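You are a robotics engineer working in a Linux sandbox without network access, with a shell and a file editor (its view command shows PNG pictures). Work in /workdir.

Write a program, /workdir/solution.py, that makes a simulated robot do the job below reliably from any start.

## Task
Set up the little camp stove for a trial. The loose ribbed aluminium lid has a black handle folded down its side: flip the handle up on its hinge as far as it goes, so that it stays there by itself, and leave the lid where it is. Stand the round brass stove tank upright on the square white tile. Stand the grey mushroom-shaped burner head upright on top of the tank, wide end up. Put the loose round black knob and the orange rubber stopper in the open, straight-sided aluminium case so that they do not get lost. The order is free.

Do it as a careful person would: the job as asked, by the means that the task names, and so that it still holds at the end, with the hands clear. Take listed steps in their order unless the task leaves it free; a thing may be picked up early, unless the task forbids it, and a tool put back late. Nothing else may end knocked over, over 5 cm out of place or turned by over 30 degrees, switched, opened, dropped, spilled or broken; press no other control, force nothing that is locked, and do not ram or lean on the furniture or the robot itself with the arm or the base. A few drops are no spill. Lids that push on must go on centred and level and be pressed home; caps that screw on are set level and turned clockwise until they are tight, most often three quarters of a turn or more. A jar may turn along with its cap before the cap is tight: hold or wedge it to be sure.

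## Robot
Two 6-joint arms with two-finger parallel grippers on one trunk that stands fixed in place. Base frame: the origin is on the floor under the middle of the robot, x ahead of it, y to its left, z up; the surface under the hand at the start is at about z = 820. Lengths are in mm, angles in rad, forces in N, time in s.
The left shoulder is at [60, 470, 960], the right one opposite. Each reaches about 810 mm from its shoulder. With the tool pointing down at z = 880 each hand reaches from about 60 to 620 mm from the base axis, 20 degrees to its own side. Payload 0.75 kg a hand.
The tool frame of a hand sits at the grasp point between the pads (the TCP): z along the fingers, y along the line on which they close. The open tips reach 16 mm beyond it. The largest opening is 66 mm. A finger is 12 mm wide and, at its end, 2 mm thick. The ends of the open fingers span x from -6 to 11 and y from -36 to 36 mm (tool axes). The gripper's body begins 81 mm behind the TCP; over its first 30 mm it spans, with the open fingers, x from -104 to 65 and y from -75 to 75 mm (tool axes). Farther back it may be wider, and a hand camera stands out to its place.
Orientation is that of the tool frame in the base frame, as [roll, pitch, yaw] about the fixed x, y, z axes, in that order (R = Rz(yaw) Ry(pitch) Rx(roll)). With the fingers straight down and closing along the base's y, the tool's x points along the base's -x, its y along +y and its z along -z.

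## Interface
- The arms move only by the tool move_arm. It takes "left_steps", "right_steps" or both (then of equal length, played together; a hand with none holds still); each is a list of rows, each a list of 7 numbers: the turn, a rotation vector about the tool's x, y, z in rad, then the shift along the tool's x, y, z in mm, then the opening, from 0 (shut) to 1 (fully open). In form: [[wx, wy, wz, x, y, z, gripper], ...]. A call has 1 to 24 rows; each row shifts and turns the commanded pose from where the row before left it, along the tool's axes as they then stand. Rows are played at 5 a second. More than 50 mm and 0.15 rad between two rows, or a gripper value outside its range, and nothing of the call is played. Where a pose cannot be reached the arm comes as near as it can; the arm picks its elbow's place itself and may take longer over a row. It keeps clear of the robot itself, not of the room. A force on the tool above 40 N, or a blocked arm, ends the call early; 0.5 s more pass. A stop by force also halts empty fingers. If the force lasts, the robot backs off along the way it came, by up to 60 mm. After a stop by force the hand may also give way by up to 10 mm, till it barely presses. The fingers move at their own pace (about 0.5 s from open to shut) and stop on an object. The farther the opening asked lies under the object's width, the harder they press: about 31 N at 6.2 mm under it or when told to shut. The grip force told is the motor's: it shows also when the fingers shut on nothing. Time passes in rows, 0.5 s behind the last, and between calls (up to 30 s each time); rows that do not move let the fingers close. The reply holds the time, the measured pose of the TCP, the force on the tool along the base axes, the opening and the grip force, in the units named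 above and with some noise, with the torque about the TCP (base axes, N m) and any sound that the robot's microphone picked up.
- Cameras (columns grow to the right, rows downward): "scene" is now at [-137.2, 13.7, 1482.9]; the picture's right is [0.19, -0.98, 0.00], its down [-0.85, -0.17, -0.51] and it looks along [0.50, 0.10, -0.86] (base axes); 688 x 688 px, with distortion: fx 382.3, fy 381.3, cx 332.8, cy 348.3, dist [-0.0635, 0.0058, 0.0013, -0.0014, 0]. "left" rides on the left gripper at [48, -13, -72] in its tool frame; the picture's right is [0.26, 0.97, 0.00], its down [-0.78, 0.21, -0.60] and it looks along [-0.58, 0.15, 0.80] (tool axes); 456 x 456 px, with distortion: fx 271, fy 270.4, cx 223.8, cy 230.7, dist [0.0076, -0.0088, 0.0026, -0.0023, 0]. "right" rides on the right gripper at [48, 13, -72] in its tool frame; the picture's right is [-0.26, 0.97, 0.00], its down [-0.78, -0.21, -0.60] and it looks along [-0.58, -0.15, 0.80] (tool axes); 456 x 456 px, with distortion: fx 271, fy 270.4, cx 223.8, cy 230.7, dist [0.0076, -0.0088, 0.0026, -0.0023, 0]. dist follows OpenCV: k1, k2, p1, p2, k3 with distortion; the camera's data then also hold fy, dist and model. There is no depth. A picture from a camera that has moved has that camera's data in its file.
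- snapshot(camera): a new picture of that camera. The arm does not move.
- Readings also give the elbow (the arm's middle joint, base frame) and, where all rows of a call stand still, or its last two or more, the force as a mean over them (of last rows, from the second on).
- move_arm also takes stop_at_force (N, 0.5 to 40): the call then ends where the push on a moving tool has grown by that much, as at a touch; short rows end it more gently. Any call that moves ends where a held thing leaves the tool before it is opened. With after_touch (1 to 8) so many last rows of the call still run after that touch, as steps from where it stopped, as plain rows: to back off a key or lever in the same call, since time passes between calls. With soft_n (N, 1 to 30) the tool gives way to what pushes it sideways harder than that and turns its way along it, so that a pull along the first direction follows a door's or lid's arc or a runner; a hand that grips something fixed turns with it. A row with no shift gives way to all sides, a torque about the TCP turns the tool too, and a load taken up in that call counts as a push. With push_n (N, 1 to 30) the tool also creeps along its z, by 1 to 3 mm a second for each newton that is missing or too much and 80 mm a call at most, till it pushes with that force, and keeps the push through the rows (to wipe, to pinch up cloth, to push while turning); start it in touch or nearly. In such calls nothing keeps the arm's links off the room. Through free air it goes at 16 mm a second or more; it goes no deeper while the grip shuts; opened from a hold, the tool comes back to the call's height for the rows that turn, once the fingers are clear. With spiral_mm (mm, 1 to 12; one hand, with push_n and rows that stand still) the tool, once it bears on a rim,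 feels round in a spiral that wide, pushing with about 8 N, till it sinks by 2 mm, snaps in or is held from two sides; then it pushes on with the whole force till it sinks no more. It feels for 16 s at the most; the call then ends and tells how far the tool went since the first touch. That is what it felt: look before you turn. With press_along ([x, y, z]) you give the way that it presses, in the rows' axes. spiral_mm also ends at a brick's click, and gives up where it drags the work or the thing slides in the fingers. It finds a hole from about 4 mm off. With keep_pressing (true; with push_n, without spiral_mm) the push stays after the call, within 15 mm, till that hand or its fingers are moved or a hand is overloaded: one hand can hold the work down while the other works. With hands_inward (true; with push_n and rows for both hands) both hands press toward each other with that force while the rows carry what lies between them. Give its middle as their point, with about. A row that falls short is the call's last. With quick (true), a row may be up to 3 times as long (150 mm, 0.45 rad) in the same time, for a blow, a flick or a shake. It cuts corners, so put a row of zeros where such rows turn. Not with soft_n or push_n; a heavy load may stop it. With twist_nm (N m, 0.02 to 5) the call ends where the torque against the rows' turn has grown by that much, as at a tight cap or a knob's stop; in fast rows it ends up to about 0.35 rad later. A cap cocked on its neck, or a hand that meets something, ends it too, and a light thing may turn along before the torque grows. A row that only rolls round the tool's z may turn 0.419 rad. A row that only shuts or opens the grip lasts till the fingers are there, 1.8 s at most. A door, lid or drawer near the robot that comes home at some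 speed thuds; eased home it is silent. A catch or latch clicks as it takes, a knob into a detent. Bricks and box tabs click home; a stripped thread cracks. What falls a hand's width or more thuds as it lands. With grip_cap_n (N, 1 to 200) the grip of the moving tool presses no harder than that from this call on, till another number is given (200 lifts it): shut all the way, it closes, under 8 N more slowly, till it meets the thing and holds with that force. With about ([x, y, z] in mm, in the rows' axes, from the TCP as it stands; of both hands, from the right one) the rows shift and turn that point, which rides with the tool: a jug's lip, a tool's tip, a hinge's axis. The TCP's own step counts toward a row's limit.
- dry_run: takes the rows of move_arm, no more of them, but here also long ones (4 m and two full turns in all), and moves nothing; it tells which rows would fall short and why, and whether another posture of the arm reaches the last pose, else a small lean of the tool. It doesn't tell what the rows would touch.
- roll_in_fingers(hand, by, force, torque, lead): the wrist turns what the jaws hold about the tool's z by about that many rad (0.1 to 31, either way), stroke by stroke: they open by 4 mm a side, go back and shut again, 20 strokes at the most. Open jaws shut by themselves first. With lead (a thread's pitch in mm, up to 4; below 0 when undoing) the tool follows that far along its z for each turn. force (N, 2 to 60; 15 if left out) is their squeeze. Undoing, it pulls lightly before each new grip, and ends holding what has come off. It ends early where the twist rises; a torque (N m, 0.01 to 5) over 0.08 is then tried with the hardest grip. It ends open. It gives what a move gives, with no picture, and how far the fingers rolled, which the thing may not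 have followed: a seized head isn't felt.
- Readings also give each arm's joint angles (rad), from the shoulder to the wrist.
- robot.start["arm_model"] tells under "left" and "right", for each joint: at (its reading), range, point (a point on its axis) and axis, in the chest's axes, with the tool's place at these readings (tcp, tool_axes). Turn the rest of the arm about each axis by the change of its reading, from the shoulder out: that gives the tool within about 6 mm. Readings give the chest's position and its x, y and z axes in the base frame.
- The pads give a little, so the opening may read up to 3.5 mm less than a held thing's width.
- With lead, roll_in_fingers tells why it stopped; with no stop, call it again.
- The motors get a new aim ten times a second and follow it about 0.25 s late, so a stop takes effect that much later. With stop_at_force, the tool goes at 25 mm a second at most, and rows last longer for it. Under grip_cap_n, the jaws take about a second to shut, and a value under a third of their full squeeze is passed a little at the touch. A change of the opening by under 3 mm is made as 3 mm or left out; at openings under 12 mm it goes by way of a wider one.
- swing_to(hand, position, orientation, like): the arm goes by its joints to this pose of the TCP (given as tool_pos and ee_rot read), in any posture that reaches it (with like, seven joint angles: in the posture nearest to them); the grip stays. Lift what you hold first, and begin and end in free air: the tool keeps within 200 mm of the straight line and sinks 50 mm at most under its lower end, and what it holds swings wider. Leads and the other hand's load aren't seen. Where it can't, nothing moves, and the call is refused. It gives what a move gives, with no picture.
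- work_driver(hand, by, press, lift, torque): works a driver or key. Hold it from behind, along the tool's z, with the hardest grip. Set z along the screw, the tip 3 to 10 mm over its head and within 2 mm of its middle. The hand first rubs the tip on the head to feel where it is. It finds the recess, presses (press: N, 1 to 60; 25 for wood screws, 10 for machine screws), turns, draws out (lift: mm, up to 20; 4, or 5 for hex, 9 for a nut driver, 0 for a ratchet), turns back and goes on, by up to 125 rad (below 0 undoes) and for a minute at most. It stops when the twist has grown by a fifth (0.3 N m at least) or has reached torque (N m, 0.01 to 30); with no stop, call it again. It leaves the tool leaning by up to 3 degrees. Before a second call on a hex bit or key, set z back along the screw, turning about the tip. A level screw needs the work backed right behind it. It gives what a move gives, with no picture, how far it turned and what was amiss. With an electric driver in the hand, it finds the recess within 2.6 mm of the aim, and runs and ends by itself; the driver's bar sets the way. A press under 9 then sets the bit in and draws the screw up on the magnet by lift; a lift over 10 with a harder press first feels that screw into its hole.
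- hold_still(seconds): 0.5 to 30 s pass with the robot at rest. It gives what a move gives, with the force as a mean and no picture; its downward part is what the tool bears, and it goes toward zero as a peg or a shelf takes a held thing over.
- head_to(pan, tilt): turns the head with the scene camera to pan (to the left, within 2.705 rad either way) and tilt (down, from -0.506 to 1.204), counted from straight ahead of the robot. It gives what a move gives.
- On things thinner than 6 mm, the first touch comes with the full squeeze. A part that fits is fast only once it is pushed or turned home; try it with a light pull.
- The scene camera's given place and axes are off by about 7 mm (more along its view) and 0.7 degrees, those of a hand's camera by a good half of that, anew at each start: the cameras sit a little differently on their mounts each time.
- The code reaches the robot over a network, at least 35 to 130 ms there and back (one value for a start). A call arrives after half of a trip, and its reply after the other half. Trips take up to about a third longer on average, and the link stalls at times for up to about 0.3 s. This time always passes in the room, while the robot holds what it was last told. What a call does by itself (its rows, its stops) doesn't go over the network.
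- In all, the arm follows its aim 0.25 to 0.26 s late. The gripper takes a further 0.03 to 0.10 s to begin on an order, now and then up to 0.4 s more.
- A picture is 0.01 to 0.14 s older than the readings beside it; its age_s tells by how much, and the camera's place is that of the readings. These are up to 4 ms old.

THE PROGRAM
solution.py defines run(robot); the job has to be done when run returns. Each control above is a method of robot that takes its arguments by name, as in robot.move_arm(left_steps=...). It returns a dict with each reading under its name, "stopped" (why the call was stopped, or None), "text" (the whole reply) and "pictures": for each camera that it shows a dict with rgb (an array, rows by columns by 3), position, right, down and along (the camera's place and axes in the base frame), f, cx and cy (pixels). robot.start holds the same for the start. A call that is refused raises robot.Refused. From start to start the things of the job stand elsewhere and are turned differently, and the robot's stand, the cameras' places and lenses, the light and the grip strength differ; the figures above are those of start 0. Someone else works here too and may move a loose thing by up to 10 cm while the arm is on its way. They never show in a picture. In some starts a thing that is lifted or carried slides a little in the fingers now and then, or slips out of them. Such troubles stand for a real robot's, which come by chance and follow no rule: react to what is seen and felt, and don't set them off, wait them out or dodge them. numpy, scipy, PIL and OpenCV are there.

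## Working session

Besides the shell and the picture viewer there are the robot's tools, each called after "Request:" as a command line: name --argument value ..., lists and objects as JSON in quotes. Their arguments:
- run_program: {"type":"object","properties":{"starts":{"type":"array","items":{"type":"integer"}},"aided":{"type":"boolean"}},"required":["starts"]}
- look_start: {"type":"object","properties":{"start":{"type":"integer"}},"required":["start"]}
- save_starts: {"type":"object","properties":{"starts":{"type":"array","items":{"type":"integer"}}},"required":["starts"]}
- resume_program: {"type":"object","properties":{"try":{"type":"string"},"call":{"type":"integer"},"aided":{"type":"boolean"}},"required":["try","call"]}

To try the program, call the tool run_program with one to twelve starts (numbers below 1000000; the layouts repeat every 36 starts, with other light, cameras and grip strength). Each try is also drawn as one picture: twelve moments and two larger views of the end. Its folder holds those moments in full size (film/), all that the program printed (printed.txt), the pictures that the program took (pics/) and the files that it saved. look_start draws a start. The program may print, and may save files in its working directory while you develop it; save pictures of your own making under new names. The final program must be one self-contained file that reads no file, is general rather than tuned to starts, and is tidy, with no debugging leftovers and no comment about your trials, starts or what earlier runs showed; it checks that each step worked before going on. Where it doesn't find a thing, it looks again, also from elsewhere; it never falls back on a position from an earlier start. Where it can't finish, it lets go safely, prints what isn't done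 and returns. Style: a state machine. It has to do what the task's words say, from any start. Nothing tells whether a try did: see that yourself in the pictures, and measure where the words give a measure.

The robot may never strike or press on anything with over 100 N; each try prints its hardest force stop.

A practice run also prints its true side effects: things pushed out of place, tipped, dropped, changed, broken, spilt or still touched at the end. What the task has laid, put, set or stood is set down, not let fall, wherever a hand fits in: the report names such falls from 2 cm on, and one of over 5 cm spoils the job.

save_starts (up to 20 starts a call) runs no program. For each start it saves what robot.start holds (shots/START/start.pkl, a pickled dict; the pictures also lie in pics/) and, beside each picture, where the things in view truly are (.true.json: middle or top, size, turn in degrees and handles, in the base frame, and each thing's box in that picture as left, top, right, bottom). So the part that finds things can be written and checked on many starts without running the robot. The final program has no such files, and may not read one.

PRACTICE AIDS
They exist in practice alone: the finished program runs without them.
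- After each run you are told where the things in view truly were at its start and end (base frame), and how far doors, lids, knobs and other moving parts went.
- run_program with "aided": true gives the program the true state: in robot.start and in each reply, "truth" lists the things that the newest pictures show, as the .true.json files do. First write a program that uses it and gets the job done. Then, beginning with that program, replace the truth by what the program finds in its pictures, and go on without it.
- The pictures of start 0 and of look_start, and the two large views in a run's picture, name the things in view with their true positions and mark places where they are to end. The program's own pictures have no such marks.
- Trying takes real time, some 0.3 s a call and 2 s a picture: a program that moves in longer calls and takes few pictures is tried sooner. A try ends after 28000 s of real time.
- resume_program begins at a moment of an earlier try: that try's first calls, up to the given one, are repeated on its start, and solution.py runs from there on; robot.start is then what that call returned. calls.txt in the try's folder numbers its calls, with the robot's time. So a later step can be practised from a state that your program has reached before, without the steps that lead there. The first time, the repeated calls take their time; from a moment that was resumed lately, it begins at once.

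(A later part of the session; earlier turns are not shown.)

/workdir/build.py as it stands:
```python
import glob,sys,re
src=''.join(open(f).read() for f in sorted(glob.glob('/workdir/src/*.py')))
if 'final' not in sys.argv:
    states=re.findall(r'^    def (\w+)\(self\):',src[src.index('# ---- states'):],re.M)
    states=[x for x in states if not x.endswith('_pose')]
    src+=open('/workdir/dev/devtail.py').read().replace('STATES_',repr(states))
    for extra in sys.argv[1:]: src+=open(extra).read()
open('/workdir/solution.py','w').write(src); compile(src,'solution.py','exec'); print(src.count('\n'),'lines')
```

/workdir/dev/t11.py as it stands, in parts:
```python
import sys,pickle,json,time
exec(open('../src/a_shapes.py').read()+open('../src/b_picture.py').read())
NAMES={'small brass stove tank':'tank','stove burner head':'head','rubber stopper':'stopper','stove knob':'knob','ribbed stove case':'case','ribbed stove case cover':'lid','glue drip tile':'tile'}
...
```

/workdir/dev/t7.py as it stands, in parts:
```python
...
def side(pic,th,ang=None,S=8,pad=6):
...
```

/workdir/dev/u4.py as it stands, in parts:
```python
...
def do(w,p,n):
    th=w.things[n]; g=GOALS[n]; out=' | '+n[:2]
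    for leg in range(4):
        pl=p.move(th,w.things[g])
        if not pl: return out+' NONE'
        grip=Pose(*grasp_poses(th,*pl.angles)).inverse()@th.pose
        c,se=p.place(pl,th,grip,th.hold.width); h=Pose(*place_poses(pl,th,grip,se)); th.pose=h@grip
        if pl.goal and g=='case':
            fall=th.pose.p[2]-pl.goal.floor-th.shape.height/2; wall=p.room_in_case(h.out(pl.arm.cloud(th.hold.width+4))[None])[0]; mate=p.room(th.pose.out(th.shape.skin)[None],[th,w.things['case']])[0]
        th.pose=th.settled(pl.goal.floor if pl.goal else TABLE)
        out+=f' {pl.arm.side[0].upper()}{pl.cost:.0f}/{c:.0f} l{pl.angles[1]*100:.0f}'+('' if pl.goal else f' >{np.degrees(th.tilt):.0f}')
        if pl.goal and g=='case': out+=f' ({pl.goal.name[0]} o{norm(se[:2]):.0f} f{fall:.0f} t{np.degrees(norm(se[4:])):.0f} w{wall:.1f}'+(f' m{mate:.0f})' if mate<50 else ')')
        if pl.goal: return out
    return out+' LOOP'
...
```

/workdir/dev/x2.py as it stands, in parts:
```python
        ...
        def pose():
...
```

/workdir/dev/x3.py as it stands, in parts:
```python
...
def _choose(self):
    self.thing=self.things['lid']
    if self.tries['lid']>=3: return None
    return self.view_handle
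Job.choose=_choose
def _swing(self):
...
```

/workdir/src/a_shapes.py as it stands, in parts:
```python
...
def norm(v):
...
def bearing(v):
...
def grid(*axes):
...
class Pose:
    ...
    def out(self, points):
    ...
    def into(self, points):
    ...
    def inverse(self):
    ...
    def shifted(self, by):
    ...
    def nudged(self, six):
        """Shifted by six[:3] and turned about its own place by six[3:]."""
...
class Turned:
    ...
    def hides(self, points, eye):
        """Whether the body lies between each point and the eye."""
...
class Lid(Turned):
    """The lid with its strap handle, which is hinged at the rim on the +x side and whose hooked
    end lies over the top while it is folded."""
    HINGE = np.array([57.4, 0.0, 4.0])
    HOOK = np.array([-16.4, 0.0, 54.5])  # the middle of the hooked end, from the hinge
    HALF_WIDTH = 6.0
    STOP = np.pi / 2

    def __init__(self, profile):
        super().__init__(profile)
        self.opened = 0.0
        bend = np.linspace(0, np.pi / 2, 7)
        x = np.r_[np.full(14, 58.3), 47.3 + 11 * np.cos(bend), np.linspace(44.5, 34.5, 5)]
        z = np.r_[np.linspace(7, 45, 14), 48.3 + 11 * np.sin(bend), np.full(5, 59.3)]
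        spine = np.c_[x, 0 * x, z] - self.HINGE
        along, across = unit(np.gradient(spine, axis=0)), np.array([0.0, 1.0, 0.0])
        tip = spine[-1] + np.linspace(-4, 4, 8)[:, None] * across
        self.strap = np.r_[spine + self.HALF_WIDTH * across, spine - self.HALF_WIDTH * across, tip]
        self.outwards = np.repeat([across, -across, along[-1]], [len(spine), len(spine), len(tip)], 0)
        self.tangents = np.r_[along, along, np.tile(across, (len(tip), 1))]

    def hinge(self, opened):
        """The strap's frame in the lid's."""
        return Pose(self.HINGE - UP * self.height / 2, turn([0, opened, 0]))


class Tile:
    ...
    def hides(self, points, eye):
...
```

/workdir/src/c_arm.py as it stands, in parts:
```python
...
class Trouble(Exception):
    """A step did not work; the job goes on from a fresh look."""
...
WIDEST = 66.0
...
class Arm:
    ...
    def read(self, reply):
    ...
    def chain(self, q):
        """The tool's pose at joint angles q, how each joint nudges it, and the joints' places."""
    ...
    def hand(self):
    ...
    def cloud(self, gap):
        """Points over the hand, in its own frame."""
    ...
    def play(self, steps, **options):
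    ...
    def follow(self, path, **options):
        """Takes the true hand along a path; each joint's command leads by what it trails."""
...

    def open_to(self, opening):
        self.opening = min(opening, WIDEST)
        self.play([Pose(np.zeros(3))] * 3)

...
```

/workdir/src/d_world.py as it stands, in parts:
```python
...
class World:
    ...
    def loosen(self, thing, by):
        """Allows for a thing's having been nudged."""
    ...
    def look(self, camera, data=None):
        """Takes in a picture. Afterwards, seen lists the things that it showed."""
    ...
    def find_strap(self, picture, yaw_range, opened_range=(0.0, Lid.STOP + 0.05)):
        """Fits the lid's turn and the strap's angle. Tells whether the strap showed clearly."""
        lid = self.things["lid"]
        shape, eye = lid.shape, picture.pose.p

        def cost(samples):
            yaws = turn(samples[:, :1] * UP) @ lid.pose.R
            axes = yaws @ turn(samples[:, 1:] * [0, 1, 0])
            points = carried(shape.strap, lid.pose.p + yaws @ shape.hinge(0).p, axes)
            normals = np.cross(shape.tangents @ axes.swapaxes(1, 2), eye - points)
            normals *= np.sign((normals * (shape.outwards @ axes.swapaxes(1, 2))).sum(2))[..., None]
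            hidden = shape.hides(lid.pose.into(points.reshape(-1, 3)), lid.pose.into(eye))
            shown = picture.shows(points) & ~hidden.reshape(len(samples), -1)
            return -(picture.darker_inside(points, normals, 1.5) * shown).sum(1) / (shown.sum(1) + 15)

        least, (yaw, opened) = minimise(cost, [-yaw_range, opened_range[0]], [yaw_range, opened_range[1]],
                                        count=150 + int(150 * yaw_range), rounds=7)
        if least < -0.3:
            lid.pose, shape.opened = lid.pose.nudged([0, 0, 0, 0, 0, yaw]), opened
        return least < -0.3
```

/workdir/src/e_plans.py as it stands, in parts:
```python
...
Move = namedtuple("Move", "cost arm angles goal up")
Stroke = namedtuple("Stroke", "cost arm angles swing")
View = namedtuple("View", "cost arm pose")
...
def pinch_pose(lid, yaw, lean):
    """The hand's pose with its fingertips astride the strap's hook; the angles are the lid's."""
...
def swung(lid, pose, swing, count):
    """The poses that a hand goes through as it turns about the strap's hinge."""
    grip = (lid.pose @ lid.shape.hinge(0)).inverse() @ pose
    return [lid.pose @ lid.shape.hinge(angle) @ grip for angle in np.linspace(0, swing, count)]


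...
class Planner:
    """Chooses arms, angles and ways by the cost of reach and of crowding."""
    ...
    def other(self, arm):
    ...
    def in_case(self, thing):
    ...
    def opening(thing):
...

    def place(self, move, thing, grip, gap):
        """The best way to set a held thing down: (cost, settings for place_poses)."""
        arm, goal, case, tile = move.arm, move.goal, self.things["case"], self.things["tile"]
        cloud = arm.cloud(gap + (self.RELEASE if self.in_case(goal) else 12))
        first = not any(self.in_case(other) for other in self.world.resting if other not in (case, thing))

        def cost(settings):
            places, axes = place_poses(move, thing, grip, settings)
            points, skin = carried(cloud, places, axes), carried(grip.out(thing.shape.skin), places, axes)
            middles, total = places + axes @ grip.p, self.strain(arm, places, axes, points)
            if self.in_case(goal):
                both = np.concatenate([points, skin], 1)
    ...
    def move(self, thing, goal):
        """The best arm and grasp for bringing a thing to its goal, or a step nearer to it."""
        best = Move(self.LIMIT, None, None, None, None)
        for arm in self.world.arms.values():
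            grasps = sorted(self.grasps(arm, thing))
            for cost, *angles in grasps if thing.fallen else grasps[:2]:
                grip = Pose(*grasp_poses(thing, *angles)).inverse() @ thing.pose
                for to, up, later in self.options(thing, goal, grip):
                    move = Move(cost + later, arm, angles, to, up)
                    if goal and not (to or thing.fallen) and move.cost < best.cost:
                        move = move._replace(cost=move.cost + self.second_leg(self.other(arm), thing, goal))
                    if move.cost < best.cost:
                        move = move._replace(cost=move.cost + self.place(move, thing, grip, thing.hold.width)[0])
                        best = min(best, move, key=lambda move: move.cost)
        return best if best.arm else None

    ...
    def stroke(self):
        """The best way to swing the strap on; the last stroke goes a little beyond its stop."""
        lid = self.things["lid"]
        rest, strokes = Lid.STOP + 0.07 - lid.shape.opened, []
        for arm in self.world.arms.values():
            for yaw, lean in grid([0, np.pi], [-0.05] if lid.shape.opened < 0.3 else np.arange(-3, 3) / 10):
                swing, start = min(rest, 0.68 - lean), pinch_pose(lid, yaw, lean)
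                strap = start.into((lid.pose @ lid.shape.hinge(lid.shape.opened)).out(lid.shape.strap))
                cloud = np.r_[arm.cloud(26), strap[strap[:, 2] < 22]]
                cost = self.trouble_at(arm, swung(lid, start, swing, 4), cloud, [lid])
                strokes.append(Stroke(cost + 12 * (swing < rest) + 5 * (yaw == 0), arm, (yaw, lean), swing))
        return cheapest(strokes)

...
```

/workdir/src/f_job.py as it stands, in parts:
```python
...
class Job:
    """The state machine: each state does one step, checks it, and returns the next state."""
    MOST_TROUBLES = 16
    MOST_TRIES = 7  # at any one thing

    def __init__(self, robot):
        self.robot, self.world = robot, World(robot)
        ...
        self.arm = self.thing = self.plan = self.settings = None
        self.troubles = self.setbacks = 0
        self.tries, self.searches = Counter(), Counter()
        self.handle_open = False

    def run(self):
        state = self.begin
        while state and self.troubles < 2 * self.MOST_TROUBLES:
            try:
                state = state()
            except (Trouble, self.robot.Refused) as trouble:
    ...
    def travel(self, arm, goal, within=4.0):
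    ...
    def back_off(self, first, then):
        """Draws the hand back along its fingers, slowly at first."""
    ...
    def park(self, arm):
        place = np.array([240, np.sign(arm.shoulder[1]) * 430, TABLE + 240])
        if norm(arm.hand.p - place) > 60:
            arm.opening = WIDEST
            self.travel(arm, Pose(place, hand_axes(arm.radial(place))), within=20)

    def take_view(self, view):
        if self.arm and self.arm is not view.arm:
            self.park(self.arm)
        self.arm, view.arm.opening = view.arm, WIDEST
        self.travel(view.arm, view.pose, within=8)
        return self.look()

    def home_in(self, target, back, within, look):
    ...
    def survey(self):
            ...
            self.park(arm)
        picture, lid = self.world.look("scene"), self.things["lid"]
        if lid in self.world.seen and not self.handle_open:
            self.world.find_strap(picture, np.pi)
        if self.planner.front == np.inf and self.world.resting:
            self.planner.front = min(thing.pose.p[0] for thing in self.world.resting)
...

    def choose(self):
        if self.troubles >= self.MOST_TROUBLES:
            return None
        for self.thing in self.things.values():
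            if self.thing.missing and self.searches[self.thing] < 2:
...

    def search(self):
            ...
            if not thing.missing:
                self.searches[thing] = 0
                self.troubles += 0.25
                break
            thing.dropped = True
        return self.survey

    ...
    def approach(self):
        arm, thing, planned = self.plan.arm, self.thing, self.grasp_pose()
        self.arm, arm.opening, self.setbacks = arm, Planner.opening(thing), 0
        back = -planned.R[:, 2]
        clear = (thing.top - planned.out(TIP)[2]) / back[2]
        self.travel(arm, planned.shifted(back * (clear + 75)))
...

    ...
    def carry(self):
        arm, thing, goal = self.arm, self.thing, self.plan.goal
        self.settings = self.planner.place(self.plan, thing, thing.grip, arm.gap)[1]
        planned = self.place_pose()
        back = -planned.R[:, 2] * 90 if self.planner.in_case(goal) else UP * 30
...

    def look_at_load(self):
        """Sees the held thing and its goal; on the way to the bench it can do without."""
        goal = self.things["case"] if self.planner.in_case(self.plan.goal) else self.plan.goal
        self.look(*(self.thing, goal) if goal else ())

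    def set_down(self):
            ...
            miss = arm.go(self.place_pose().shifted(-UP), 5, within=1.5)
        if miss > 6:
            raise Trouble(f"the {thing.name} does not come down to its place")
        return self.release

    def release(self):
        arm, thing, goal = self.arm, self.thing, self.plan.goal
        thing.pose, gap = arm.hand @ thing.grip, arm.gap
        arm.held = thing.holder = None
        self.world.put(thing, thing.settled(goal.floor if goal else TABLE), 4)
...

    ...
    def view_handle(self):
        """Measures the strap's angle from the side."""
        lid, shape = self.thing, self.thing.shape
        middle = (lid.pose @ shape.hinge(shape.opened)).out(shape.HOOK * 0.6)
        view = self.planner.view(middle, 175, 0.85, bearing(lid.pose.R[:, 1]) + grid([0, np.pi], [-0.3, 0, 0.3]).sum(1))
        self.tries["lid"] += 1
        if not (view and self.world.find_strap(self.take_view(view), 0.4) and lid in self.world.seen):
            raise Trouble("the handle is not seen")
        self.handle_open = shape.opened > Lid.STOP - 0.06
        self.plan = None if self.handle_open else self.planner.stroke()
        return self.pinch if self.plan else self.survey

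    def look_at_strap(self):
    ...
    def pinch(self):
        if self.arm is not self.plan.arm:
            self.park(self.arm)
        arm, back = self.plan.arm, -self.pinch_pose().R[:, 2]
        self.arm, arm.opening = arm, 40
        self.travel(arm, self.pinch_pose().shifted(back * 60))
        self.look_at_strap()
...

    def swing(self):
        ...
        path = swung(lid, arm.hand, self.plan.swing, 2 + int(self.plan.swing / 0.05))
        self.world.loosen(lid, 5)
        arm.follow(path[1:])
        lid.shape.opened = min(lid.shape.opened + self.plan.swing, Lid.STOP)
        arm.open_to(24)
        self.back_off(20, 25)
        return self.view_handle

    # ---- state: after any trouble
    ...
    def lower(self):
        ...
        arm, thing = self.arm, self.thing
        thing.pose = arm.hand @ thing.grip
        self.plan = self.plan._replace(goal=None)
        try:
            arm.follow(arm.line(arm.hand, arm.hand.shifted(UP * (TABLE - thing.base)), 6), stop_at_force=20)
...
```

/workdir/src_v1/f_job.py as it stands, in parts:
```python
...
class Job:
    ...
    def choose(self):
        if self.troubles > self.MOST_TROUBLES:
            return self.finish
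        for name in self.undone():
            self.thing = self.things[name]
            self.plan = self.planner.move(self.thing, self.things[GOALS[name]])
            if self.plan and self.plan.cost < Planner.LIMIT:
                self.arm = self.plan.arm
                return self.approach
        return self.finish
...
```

```bash
cd /workdir && rm -rf src_v2 && cp -r src src_v2 && python3 - <<'EOF'
import re
def sub(f,a,b):
    s=open(f).read(); assert s.count(a)==1,(f,a,s.count(a)); open(f,'w').write(s.replace(a,b))
A,C,D,E,F=[f'/workdir/src/{n}.py' for n in('a_shapes','c_arm','d_world','e_plans','f_job')]
sub(A,"    HALF_WIDTH = 6.0\n","    HALF_WIDTH, HALF_THICKNESS = 6.0, 1.1\n")
sub(D,"""            hidden = shape.hides(lid.pose.into(points.reshape""","""            faces = np.cross(shape.tangents, shape.outwards) @ axes.swapaxes(1, 2)
            points += shape.HALF_THICKNESS * faces * np.sign((faces * normals).sum(2))[..., None]
            hidden = shape.hides(lid.pose.into(points.reshape""")
sub(D,"""        if least < -0.3:
            lid.pose, shape.opened = lid.pose.nudged([0, 0, 0, 0, 0, yaw]), opened
        return least < -0.3
""","""        clear = least < -0.23
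        if clear:
            lid.pose, shape.opened = lid.pose.nudged([0, 0, 0, 0, 0, yaw]), opened
        return clear
""")
sub(C,"""    def open_to(self, opening):
""","""    def ease(self):
        \"\"\"Takes the command back to where the joints are, so that the motors stop straining.\"\"\"
        step = self.chain(self.q + self.trail)[0].inverse() @ self.chain(self.q)[0]
        self.trail = np.zeros(6)
        self.play([step])

    def open_to(self, opening):
""")
sub(E,'''    """The poses that a hand goes through as it turns about the strap's hinge."""
    grip = (lid.pose @ lid.shape.hinge(0)).inverse() @ pose
    return [lid.pose @ lid.shape.hinge(angle) @ grip for angle in np.linspace(0, swing, count)]
''','''    """The poses that a hand goes through as it turns about the strap's hinge. They rise a little,
    as a hinge that is pressed down would tip the lid along with the strap."""
    grip, relief = (lid.pose @ lid.shape.hinge(0)).inverse() @ pose, lid.pose.R @ [1.5, 0, 2.5]
    return [(lid.pose @ lid.shape.hinge(share * swing) @ grip).shifted(relief * min(2 * share, 1))
            for share in np.linspace(0, 1, count)]
''')
sub(E,'"cost arm angles swing")','"cost arm angles swing last")')
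sub(E,"Lid.STOP + 0.07 -","Lid.STOP + 0.08 -")
sub(E,"""                strokes.append(Stroke(cost + 12 * (swing < rest) + 5 * (yaw == 0), arm, (yaw, lean), swing))
""","""                cost += 12 * (swing < rest) + 5 * (yaw == 0)
                strokes.append(Stroke(cost, arm, (yaw, lean), swing, swing == rest))
""")
# the job
sub(F,"""    MOST_TROUBLES = 16
    MOST_TRIES = 7  # at any one thing
""","""    MOST_STEPS = 400
    MOST_TROUBLES = 20
    MOST_TRIES = 8  # at any one thing
""")
sub(F,"""        self.handle_open = False

    def run(self):
        state = self.begin
        while state and self.troubles < 2 * self.MOST_TROUBLES:
            try:
""","""        self.swung_home = self.handle_open = False

    def run(self):
        state = self.begin
        while state and self.steps < 2 * self.MOST_STEPS:
            self.steps += 1
            try:
""")
sub(F,"self.troubles = self.setbacks = 0","self.steps = self.troubles = self.setbacks = 0")
sub(F,"""    def take_view(self, view):
        if self.arm and self.arm is not view.arm:
            self.park(self.arm)
        self.arm, view.arm.opening = view.arm, WIDEST
        self.travel(view.arm, view.pose, within=8)
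        return self.look()
""","""    def work_with(self, arm, opening):
        self.park(self.planner.other(arm))
        self.arm, arm.opening = arm, opening

    def take_view(self, view):
        self.work_with(view.arm, WIDEST)
        self.travel(view.arm, view.pose, within=8)
        return self.look()

    def measure_strap(self, picture, yaw_range):
        \"\"\"The handle counts as open once it has been swung home and is then seen to be there.\"\"\"
        lid = self.things["lid"]
        seen = lid in self.world.seen and self.world.find_strap(picture, yaw_range)
        self.handle_open = seen and self.swung_home and lid.shape.opened > Lid.STOP - 0.1
        return seen
""")
sub(F,"""        if norm(arm.hand.p - place) > 60:
            arm.opening = WIDEST
""","""        if norm(arm.hand.p - place) > 60:
            self.arm, arm.opening = arm, WIDEST
""")
sub(F,"""        picture, lid = self.world.look("scene"), self.things["lid"]
        if lid in self.world.seen and not self.handle_open:
            self.world.find_strap(picture, np.pi)
""","""        picture = self.world.look("scene")
        if not self.handle_open:
            self.measure_strap(picture, np.pi)
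""")
sub(F,"""        if self.troubles >= self.MOST_TROUBLES:
            return None
""","""        if self.troubles >= self.MOST_TROUBLES or self.steps >= self.MOST_STEPS:
            return self.finish
""")
sub(F,"""            return None
        return self.view_handle
""","""            return self.finish
        return self.view_handle

    def finish(self):
        for arm in self.world.arms.values():
            self.park(arm)
""")
sub(F,"""                self.searches[thing] = 0
                self.troubles += 0.25
                break
""","""                self.searches[thing] = 0
                return self.choose
""")
sub(F,"""        self.arm, arm.opening, self.setbacks = arm, Planner.opening(thing), 0
        back = -planned.R[:, 2]
""","""        self.work_with(arm, Planner.opening(thing))
        back, self.setbacks = -planned.R[:, 2], 0
""")
sub(F,"""        arm, thing, goal = self.arm, self.thing, self.plan.goal
        self.settings = self.planner.place(self.plan, thing, thing.grip, arm.gap)[1]
        planned""","""        arm, thing, goal = self.arm, self.thing, self.plan.goal
        self.settings = self.planner.place(self.plan, thing, thing.grip)[1]
        planned""")
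sub(F,"""        \"\"\"Sees the held thing and its goal; on the way to the bench it can do without.\"\"\"
        goal = self.things["case"] if self.planner.in_case(self.plan.goal) else self.plan.goal
        self.look(*(self.thing, goal) if goal else ())
""","""        \"\"\"Sees the held thing and its goal. Deep in the case, the case may be out of view.\"\"\"
        goal, case = self.plan.goal, self.things["case"]
        if not goal:
            self.look()
        elif not self.planner.in_case(goal):
            self.look(self.thing, goal)
        elif self.arm.hand.p[2] > case.top + 15:
            self.look(self.thing, case)
        else:
            self.look(self.thing)
""")
sub(F,"""            self.settings = self.planner.place(self.plan, thing, thing.grip, arm.gap)[1]
            for height""","""            self.settings = self.planner.place(self.plan, thing, thing.grip)[1]
            for height""")
sub(F,"""        if miss > 6:
            raise""","""        thing.pose = arm.hand @ thing.grip
        if miss > 6 and not (self.planner.in_case(goal) and thing.base < goal.floor + 15):
            raise""")
sub(F,"thing.pose, gap = arm.hand @ thing.grip, arm.gap\n","gap = max(arm.gap, thing.hold.width - 1.5)\n        arm.ease()\n        thing.pose = arm.hand @ thing.grip\n")
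sub(E,"def place(self, move, thing, grip, gap):","def place(self, move, thing, grip):")
sub(E,"arm.cloud(gap + (self.RELEASE","arm.cloud(thing.hold.width + (self.RELEASE")
sub(E,"self.place(move, thing, grip, thing.hold.width)[0]","self.place(move, thing, grip)[0]")
sub(E,"thing, grip, thing.hold.width)[0]","thing, grip)[0]")
sub(F,"""        \"\"\"Measures the strap's angle from the side.\"\"\"
        lid, shape = self.thing, self.thing.shape
        middle = (lid.pose @ shape.hinge(shape.opened)).out(shape.HOOK * 0.6)
        view = self.planner.view(middle, 175, 0.85, bearing(lid.pose.R[:, 1]) + grid([0, np.pi], [-0.3, 0, 0.3]).sum(1))
        self.tries["lid"] += 1
        if not (view and self.world.find_strap(self.take_view(view), 0.4) and lid in self.world.seen):
            raise Trouble("the handle is not seen")
        self.handle_open = shape.opened > Lid.STOP - 0.06
        self.plan = None if self.handle_open else self.planner.stroke()
        return self.pinch if self.plan else self.survey
""","""        \"\"\"Measures the strap's angle from the side, unless it is still folded, and plans a stroke.\"\"\"
        lid, shape = self.thing, self.thing.shape
        self.tries["lid"] += 1
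        if self.tries["lid"] == 1 and shape.opened < 0.1:
            shape.opened = 0.0
        else:
            middle = (lid.pose @ shape.hinge(shape.opened)).out(shape.HOOK * 0.6)
            yaws = bearing(lid.pose.R[:, 1]) + grid([0, np.pi], [-0.3, 0, 0.3]).sum(1)
            view = self.planner.view(middle, 175, 0.85, yaws)
            if not (view and self.measure_strap(self.take_view(view), 0.3)):
                raise Trouble("the handle is not seen")
        self.plan = None if self.handle_open else self.planner.stroke()
        return self.pinch if self.plan else self.survey
""")
sub(F,"""        if self.arm is not self.plan.arm:
            self.park(self.arm)
        arm, back = self.plan.arm, -self.pinch_pose().R[:, 2]
        self.arm, arm.opening = arm, 40
""","""        arm, back = self.plan.arm, -self.pinch_pose().R[:, 2]
        self.work_with(arm, 40)
""")
sub(F,"""        self.world.loosen(lid, 5)
        arm.follow(path[1:])
        lid.shape.opened = min(lid.shape.opened + self.plan.swing, Lid.STOP)
        arm.open_to(24)
        self.back_off(20, 25)
        return self.view_handle
""","""        self.world.loosen(lid, 6)
        self.swung_home = False
        arm.follow(path[1:])
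        if arm.gap < 1:
            raise Trouble("the handle has slipped from the fingers")
        lid.shape.opened, self.swung_home = min(lid.shape.opened + self.plan.swing, Lid.STOP), self.plan.last
        arm.open_to(24)
        self.back_off(20, 25)
        return self.survey
""")
EOF
sed -i 's/p.place(pl,th,grip,th.hold.width)/p.place(pl,th,grip)/' dev/u4.py dev/u9.py; sed -i "s/states=\[x for x in states if not x.endswith('_pose')\]/states=[x for x in states if not x.endswith('_pose') and not x.startswith('look')]/" build.py; python3 build.py; cd dev; export OMP_NUM_THREADS=1; (python3 u4.py 0 18 > ../tmp/o1.txt & python3 u4.py 18 36 > ../tmp/o2.txt; wait); cat ../tmp/o1.txt ../tmp/o2.txt
```

```text
1683 lines
 0 | ta L1/0 l15 | kn R31/0 l0 >0 L21/21 l0 (c o13 f16 t14 w1.6) | st L12/11 l15 (c o21 f14 t11 w4.0 m4) | he L0/0 l0 | R18 3,-0.1 R5 3,-0.3 19s
 1 | ta L2/1 l30 | kn R27/27 l15 (c o16 f18 t9 w1.7) | st L10/7 l45 (c o21 f8 t4 w3.3 m5) | he L1/1 l0 | R18 3,-0.1 R5 3,-0.3 10s
 2 | ta L1/1 l0 | kn L27/24 l45 (c o7 f17 t15 w2.5) | st L9/9 l-15 (c o26 f13 t12 w4.3 m4) | he L1/1 l0 | R18 3,-0.1 R5 3,-0.3 10s
 3 | ta L1/0 l15 | kn L29/26 l45 (c o5 f17 t21 w2.1) | st L23/1 l15 (k o2 f0 t1 w7.3 m0) | he L0/0 l0 | R18 3,-0.1 R5 3,-0.3 12s
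 4 | ta L0/0 l0 | kn L21/17 l30 (c o5 f15 t17 w1.8) | st L12/12 l0 (c o24 f12 t22 w3.1 m4) | he L0/0 l0 | R18 3,-0.1 R5 3,-0.3 9s
 5 | ta L3/1 l30 | kn R31/31 l15 (c o12 f19 t6 w2.4) | st L10/10 l0 (c o21 f10 t21 w3.6 m5) | he L0/0 l0 | R18 3,-0.1 R5 3,-0.3 10s
 6 | ta L10/4 l60 | kn R37/2 l0 >0 L20/19 l30 (c o12 f16 t5 w1.7) | st R19/17 l30 (c o27 f15 t16 w3.3 m7) | he L1/1 l0 | R18 3,-0.1 R5 3,-0.3 14s
 7 | ta L1/1 l0 | kn L24/20 l30 (c o3 f15 t13 w1.8) | st L12/12 l0 (c o26 f14 t25 w3.7 m4) | he L1/1 l0 | R18 3,-0.1 R5 3,-0.3 12s
 8 | ta L0/0 l0 | kn L21/19 l30 (c o8 f15 t13 w1.5) | st L9/8 l-15 (c o26 f8 t11 w2.7 m4) | he L0/0 l0 | R18 3,-0.1 R5 3,-0.3 8s
 9 | ta L1/0 l15 | kn R18/18 l0 (c o8 f15 t8 w1.7) | st L10/10 l15 (c o24 f14 t16 w4.1 m4) | he L0/0 l0 | R18 3,-0.1 R5 3,-0.3 11s
10 | ta L0/0 l0 | kn R28/0 l0 >0 L19/19 l0 (c o10 f16 t11 w1.6) | st L11/11 l-15 (c o27 f8 t12 w2.6 m4) | he L0/0 l0 | R18 3,-0.1 R5 3,-0.3 14s
11 | ta L5/2 l45 | kn R36/2 l-15 >0 L21/21 l0 (c o13 f16 t13 w1.9) | st L19/19 l15 (c o27 f15 t19 w3.2 m4) | he L0/0 l0 | R18 3,-0.1 R5 3,-0.3 14s
12 | ta L0/0 l0 | kn L27/26 l30 (c o13 f16 t13 w1.5) | st L25/0 l0 >0 R16/16 l0 (c o19 f14 t19 w4.6 m2) | he L0/0 l0 | R18 3,-0.1 R5 3,-0.3 15s
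13 | ta L6/2 l45 | kn R44/4 l0 >0 L24/22 l30 (c o8 f15 t8 w1.5) | st L25/2 l30 (k o3 f0 t1 w5.9 m0) | he L0/0 l0 | R18 3,-0.1 R5 3,-0.3 14s
14 | ta L0/0 l0 | kn L20/18 l30 (c o7 f14 t14 w1.4) | st L10/9 l-15 (c o26 f10 t12 w2.9 m4) | he L0/0 l0 | R18 3,-0.1 R5 3,-0.3 8s
15 | ta L2/1 l15 | kn L29/21 l60 (c o13 f16 t20 w1.7) | st R12/10 l30 (c o25 f13 t9 w3.7 m4) | he L1/1 l0 | R18 3,-0.1 R5 3,-0.3 12s
16 | ta L2/1 l30 | kn R29/0 l0 >0 L16/16 l0 (c o3 f15 t1 w1.9) | st L12/12 l0 (c o26 f12 t24 w2.8 m4) | he L1/1 l0 | R18 3,-0.1 R5 3,-0.3 14s
17 | ta L0/0 l0 | kn L24/22 l45 (c o12 f16 t12 w1.5) | st L24/24 l15 (c o27 f17 t26 w2.3 m4) | he L0/0 l0 | R18 3,-0.1 R5 3,-0.3 12s
18 | ta L3/1 l30 | kn L42/36 l60 (c o21 f20 t12 w1.5) | st R14/13 l30 (c o24 f14 t12 w3.5 m8) | he L0/0 l0 | R18 3,-0.1 R5 3,-0.3 12s
19 | ta L0/0 l0 | kn L20/19 l30 (c o8 f15 t13 w1.5) | st L14/14 l0 (c o22 f15 t19 w3.8 m3) | he L0/0 l0 | R18 3,-0.1 R5 3,-0.3 13s
20 | ta L0/0 l0 | kn L24/20 l30 (c o3 f15 t12 w1.9) | st L12/12 l0 (c o26 f14 t24 w3.3 m4) | he L0/0 l0 | R18 3,-0.1 R5 3,-0.3 9s
21 | ta L1/1 l15 | kn R26/0 l0 >0 L17/17 l15 (c o7 f15 t0 w1.8) | st L13/13 l-15 (c o27 f14 t17 w2.2 m3) | he L0/0 l0 | R18 3,-0.1 R5 3,-0.3 15s
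22 | ta L0/0 l0 | kn L19/18 l30 (c o7 f15 t9 w1.5) | st L11/11 l0 (c o27 f14 t20 w4.0 m4) | he L0/0 l0 | R18 3,-0.1 R5 3,-0.3 9s
23 | ta L3/1 l30 | kn R24/24 l0 (c o7 f16 t8 w1.7) | st L11/11 l0 (c o23 f14 t22 w4.6 m4) | he L0/0 l0 | R18 3,-0.1 R5 3,-0.3 12s
24 | ta L0/0 l0 | kn R34/0 l0 >0 L25/25 l15 (c o12 f18 t15 w2.5) | st L9/9 l-15 (c o23 f12 t9 w4.4 m4) | he L0/0 l0 | R18 3,-0.1 R5 3,-0.3 12s
25 | ta L3/1 l30 | kn R35/3 l0 >0 L22/22 l15 (c o13 f15 t15 w1.5) | st L24/2 l15 (k o2 f2 t9 w6.5 m0) | he L0/0 l0 | R18 3,-0.1 R5 3,-0.3 15s
26 | ta L1/0 l15 | kn R25/25 l15 (c o15 f18 t7 w2.0) | st L12/12 l0 (c o16 f14 t17 w4.7 m4) | he L0/0 l0 | R18 3,-0.1 R5 3,-0.3 9s
27 | ta L1/0 l15 | kn L30/26 l60 (c o15 f18 t20 w1.5) | st L23/23 l0 (c o3 f19 t9 w4.6 m2) | he L0/0 l0 | R18 3,-0.1 R5 3,-0.3 11s
28 | ta L2/1 l30 | kn L30/24 l60 (c o17 f17 t16 w1.6) | st L8/8 l0 (c o20 f13 t14 w5.0 m5) | he L0/0 l0 | R18 3,-0.1 R5 3,-0.3 8s
29 | ta L1/0 l15 | kn L26/21 l45 (c o5 f15 t18 w1.5) | st L10/10 l-15 (c o28 f14 t14 w3.7 m4) | he L0/0 l0 | R18 3,-0.1 R5 3,-0.3 9s
30 | ta L0/0 l0 | kn L25/22 l45 (c o8 f16 t20 w2.0) | st L13/13 l0 (c o26 f13 t23 w2.9 m3) | he L0/0 l0 | R18 3,-0.1 R5 3,-0.3 9s
31 | ta L1/0 l15 | kn R29/0 l0 >0 L20/19 l15 (c o11 f15 t13 w1.7) | st L11/11 l0 (c o25 f13 t18 w4.6 m4) | he L0/0 l0 | R18 3,-0.1 R5 3,-0.3 14s
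32 | ta L1/0 l15 | kn L27/22 l60 (c o12 f16 t20 w1.8) | st R13/12 l0 (c o22 f14 t23 w4.4 m6) | he L0/0 l0 | R18 3,-0.1 R5 3,-0.3 11s
33 | ta L2/1 l15 | kn R29/0 l0 >0 L18/18 l0 (c o5 f16 t3 w1.8) | st L9/9 l-15 (c o28 f12 t13 w3.7 m4) | he L2/2 l0 | R18 3,-0.1 R5 3,-0.3 11s
34 | ta L1/0 l15 | kn L27/24 l45 (c o14 f17 t9 w1.9) | st R11/10 l30 (c o24 f14 t7 w4.2 m5) | he L0/0 l0 | R18 3,-0.1 R5 3,-0.3 10s
35 | ta L2/1 l30 | kn R19/19 l0 (c o9 f15 t10 w1.7) | st L14/14 l0 (c o23 f14 t23 w4.3 m5) | he L0/0 l0 | R18 3,-0.1 R5 3,-0.3 10s
```

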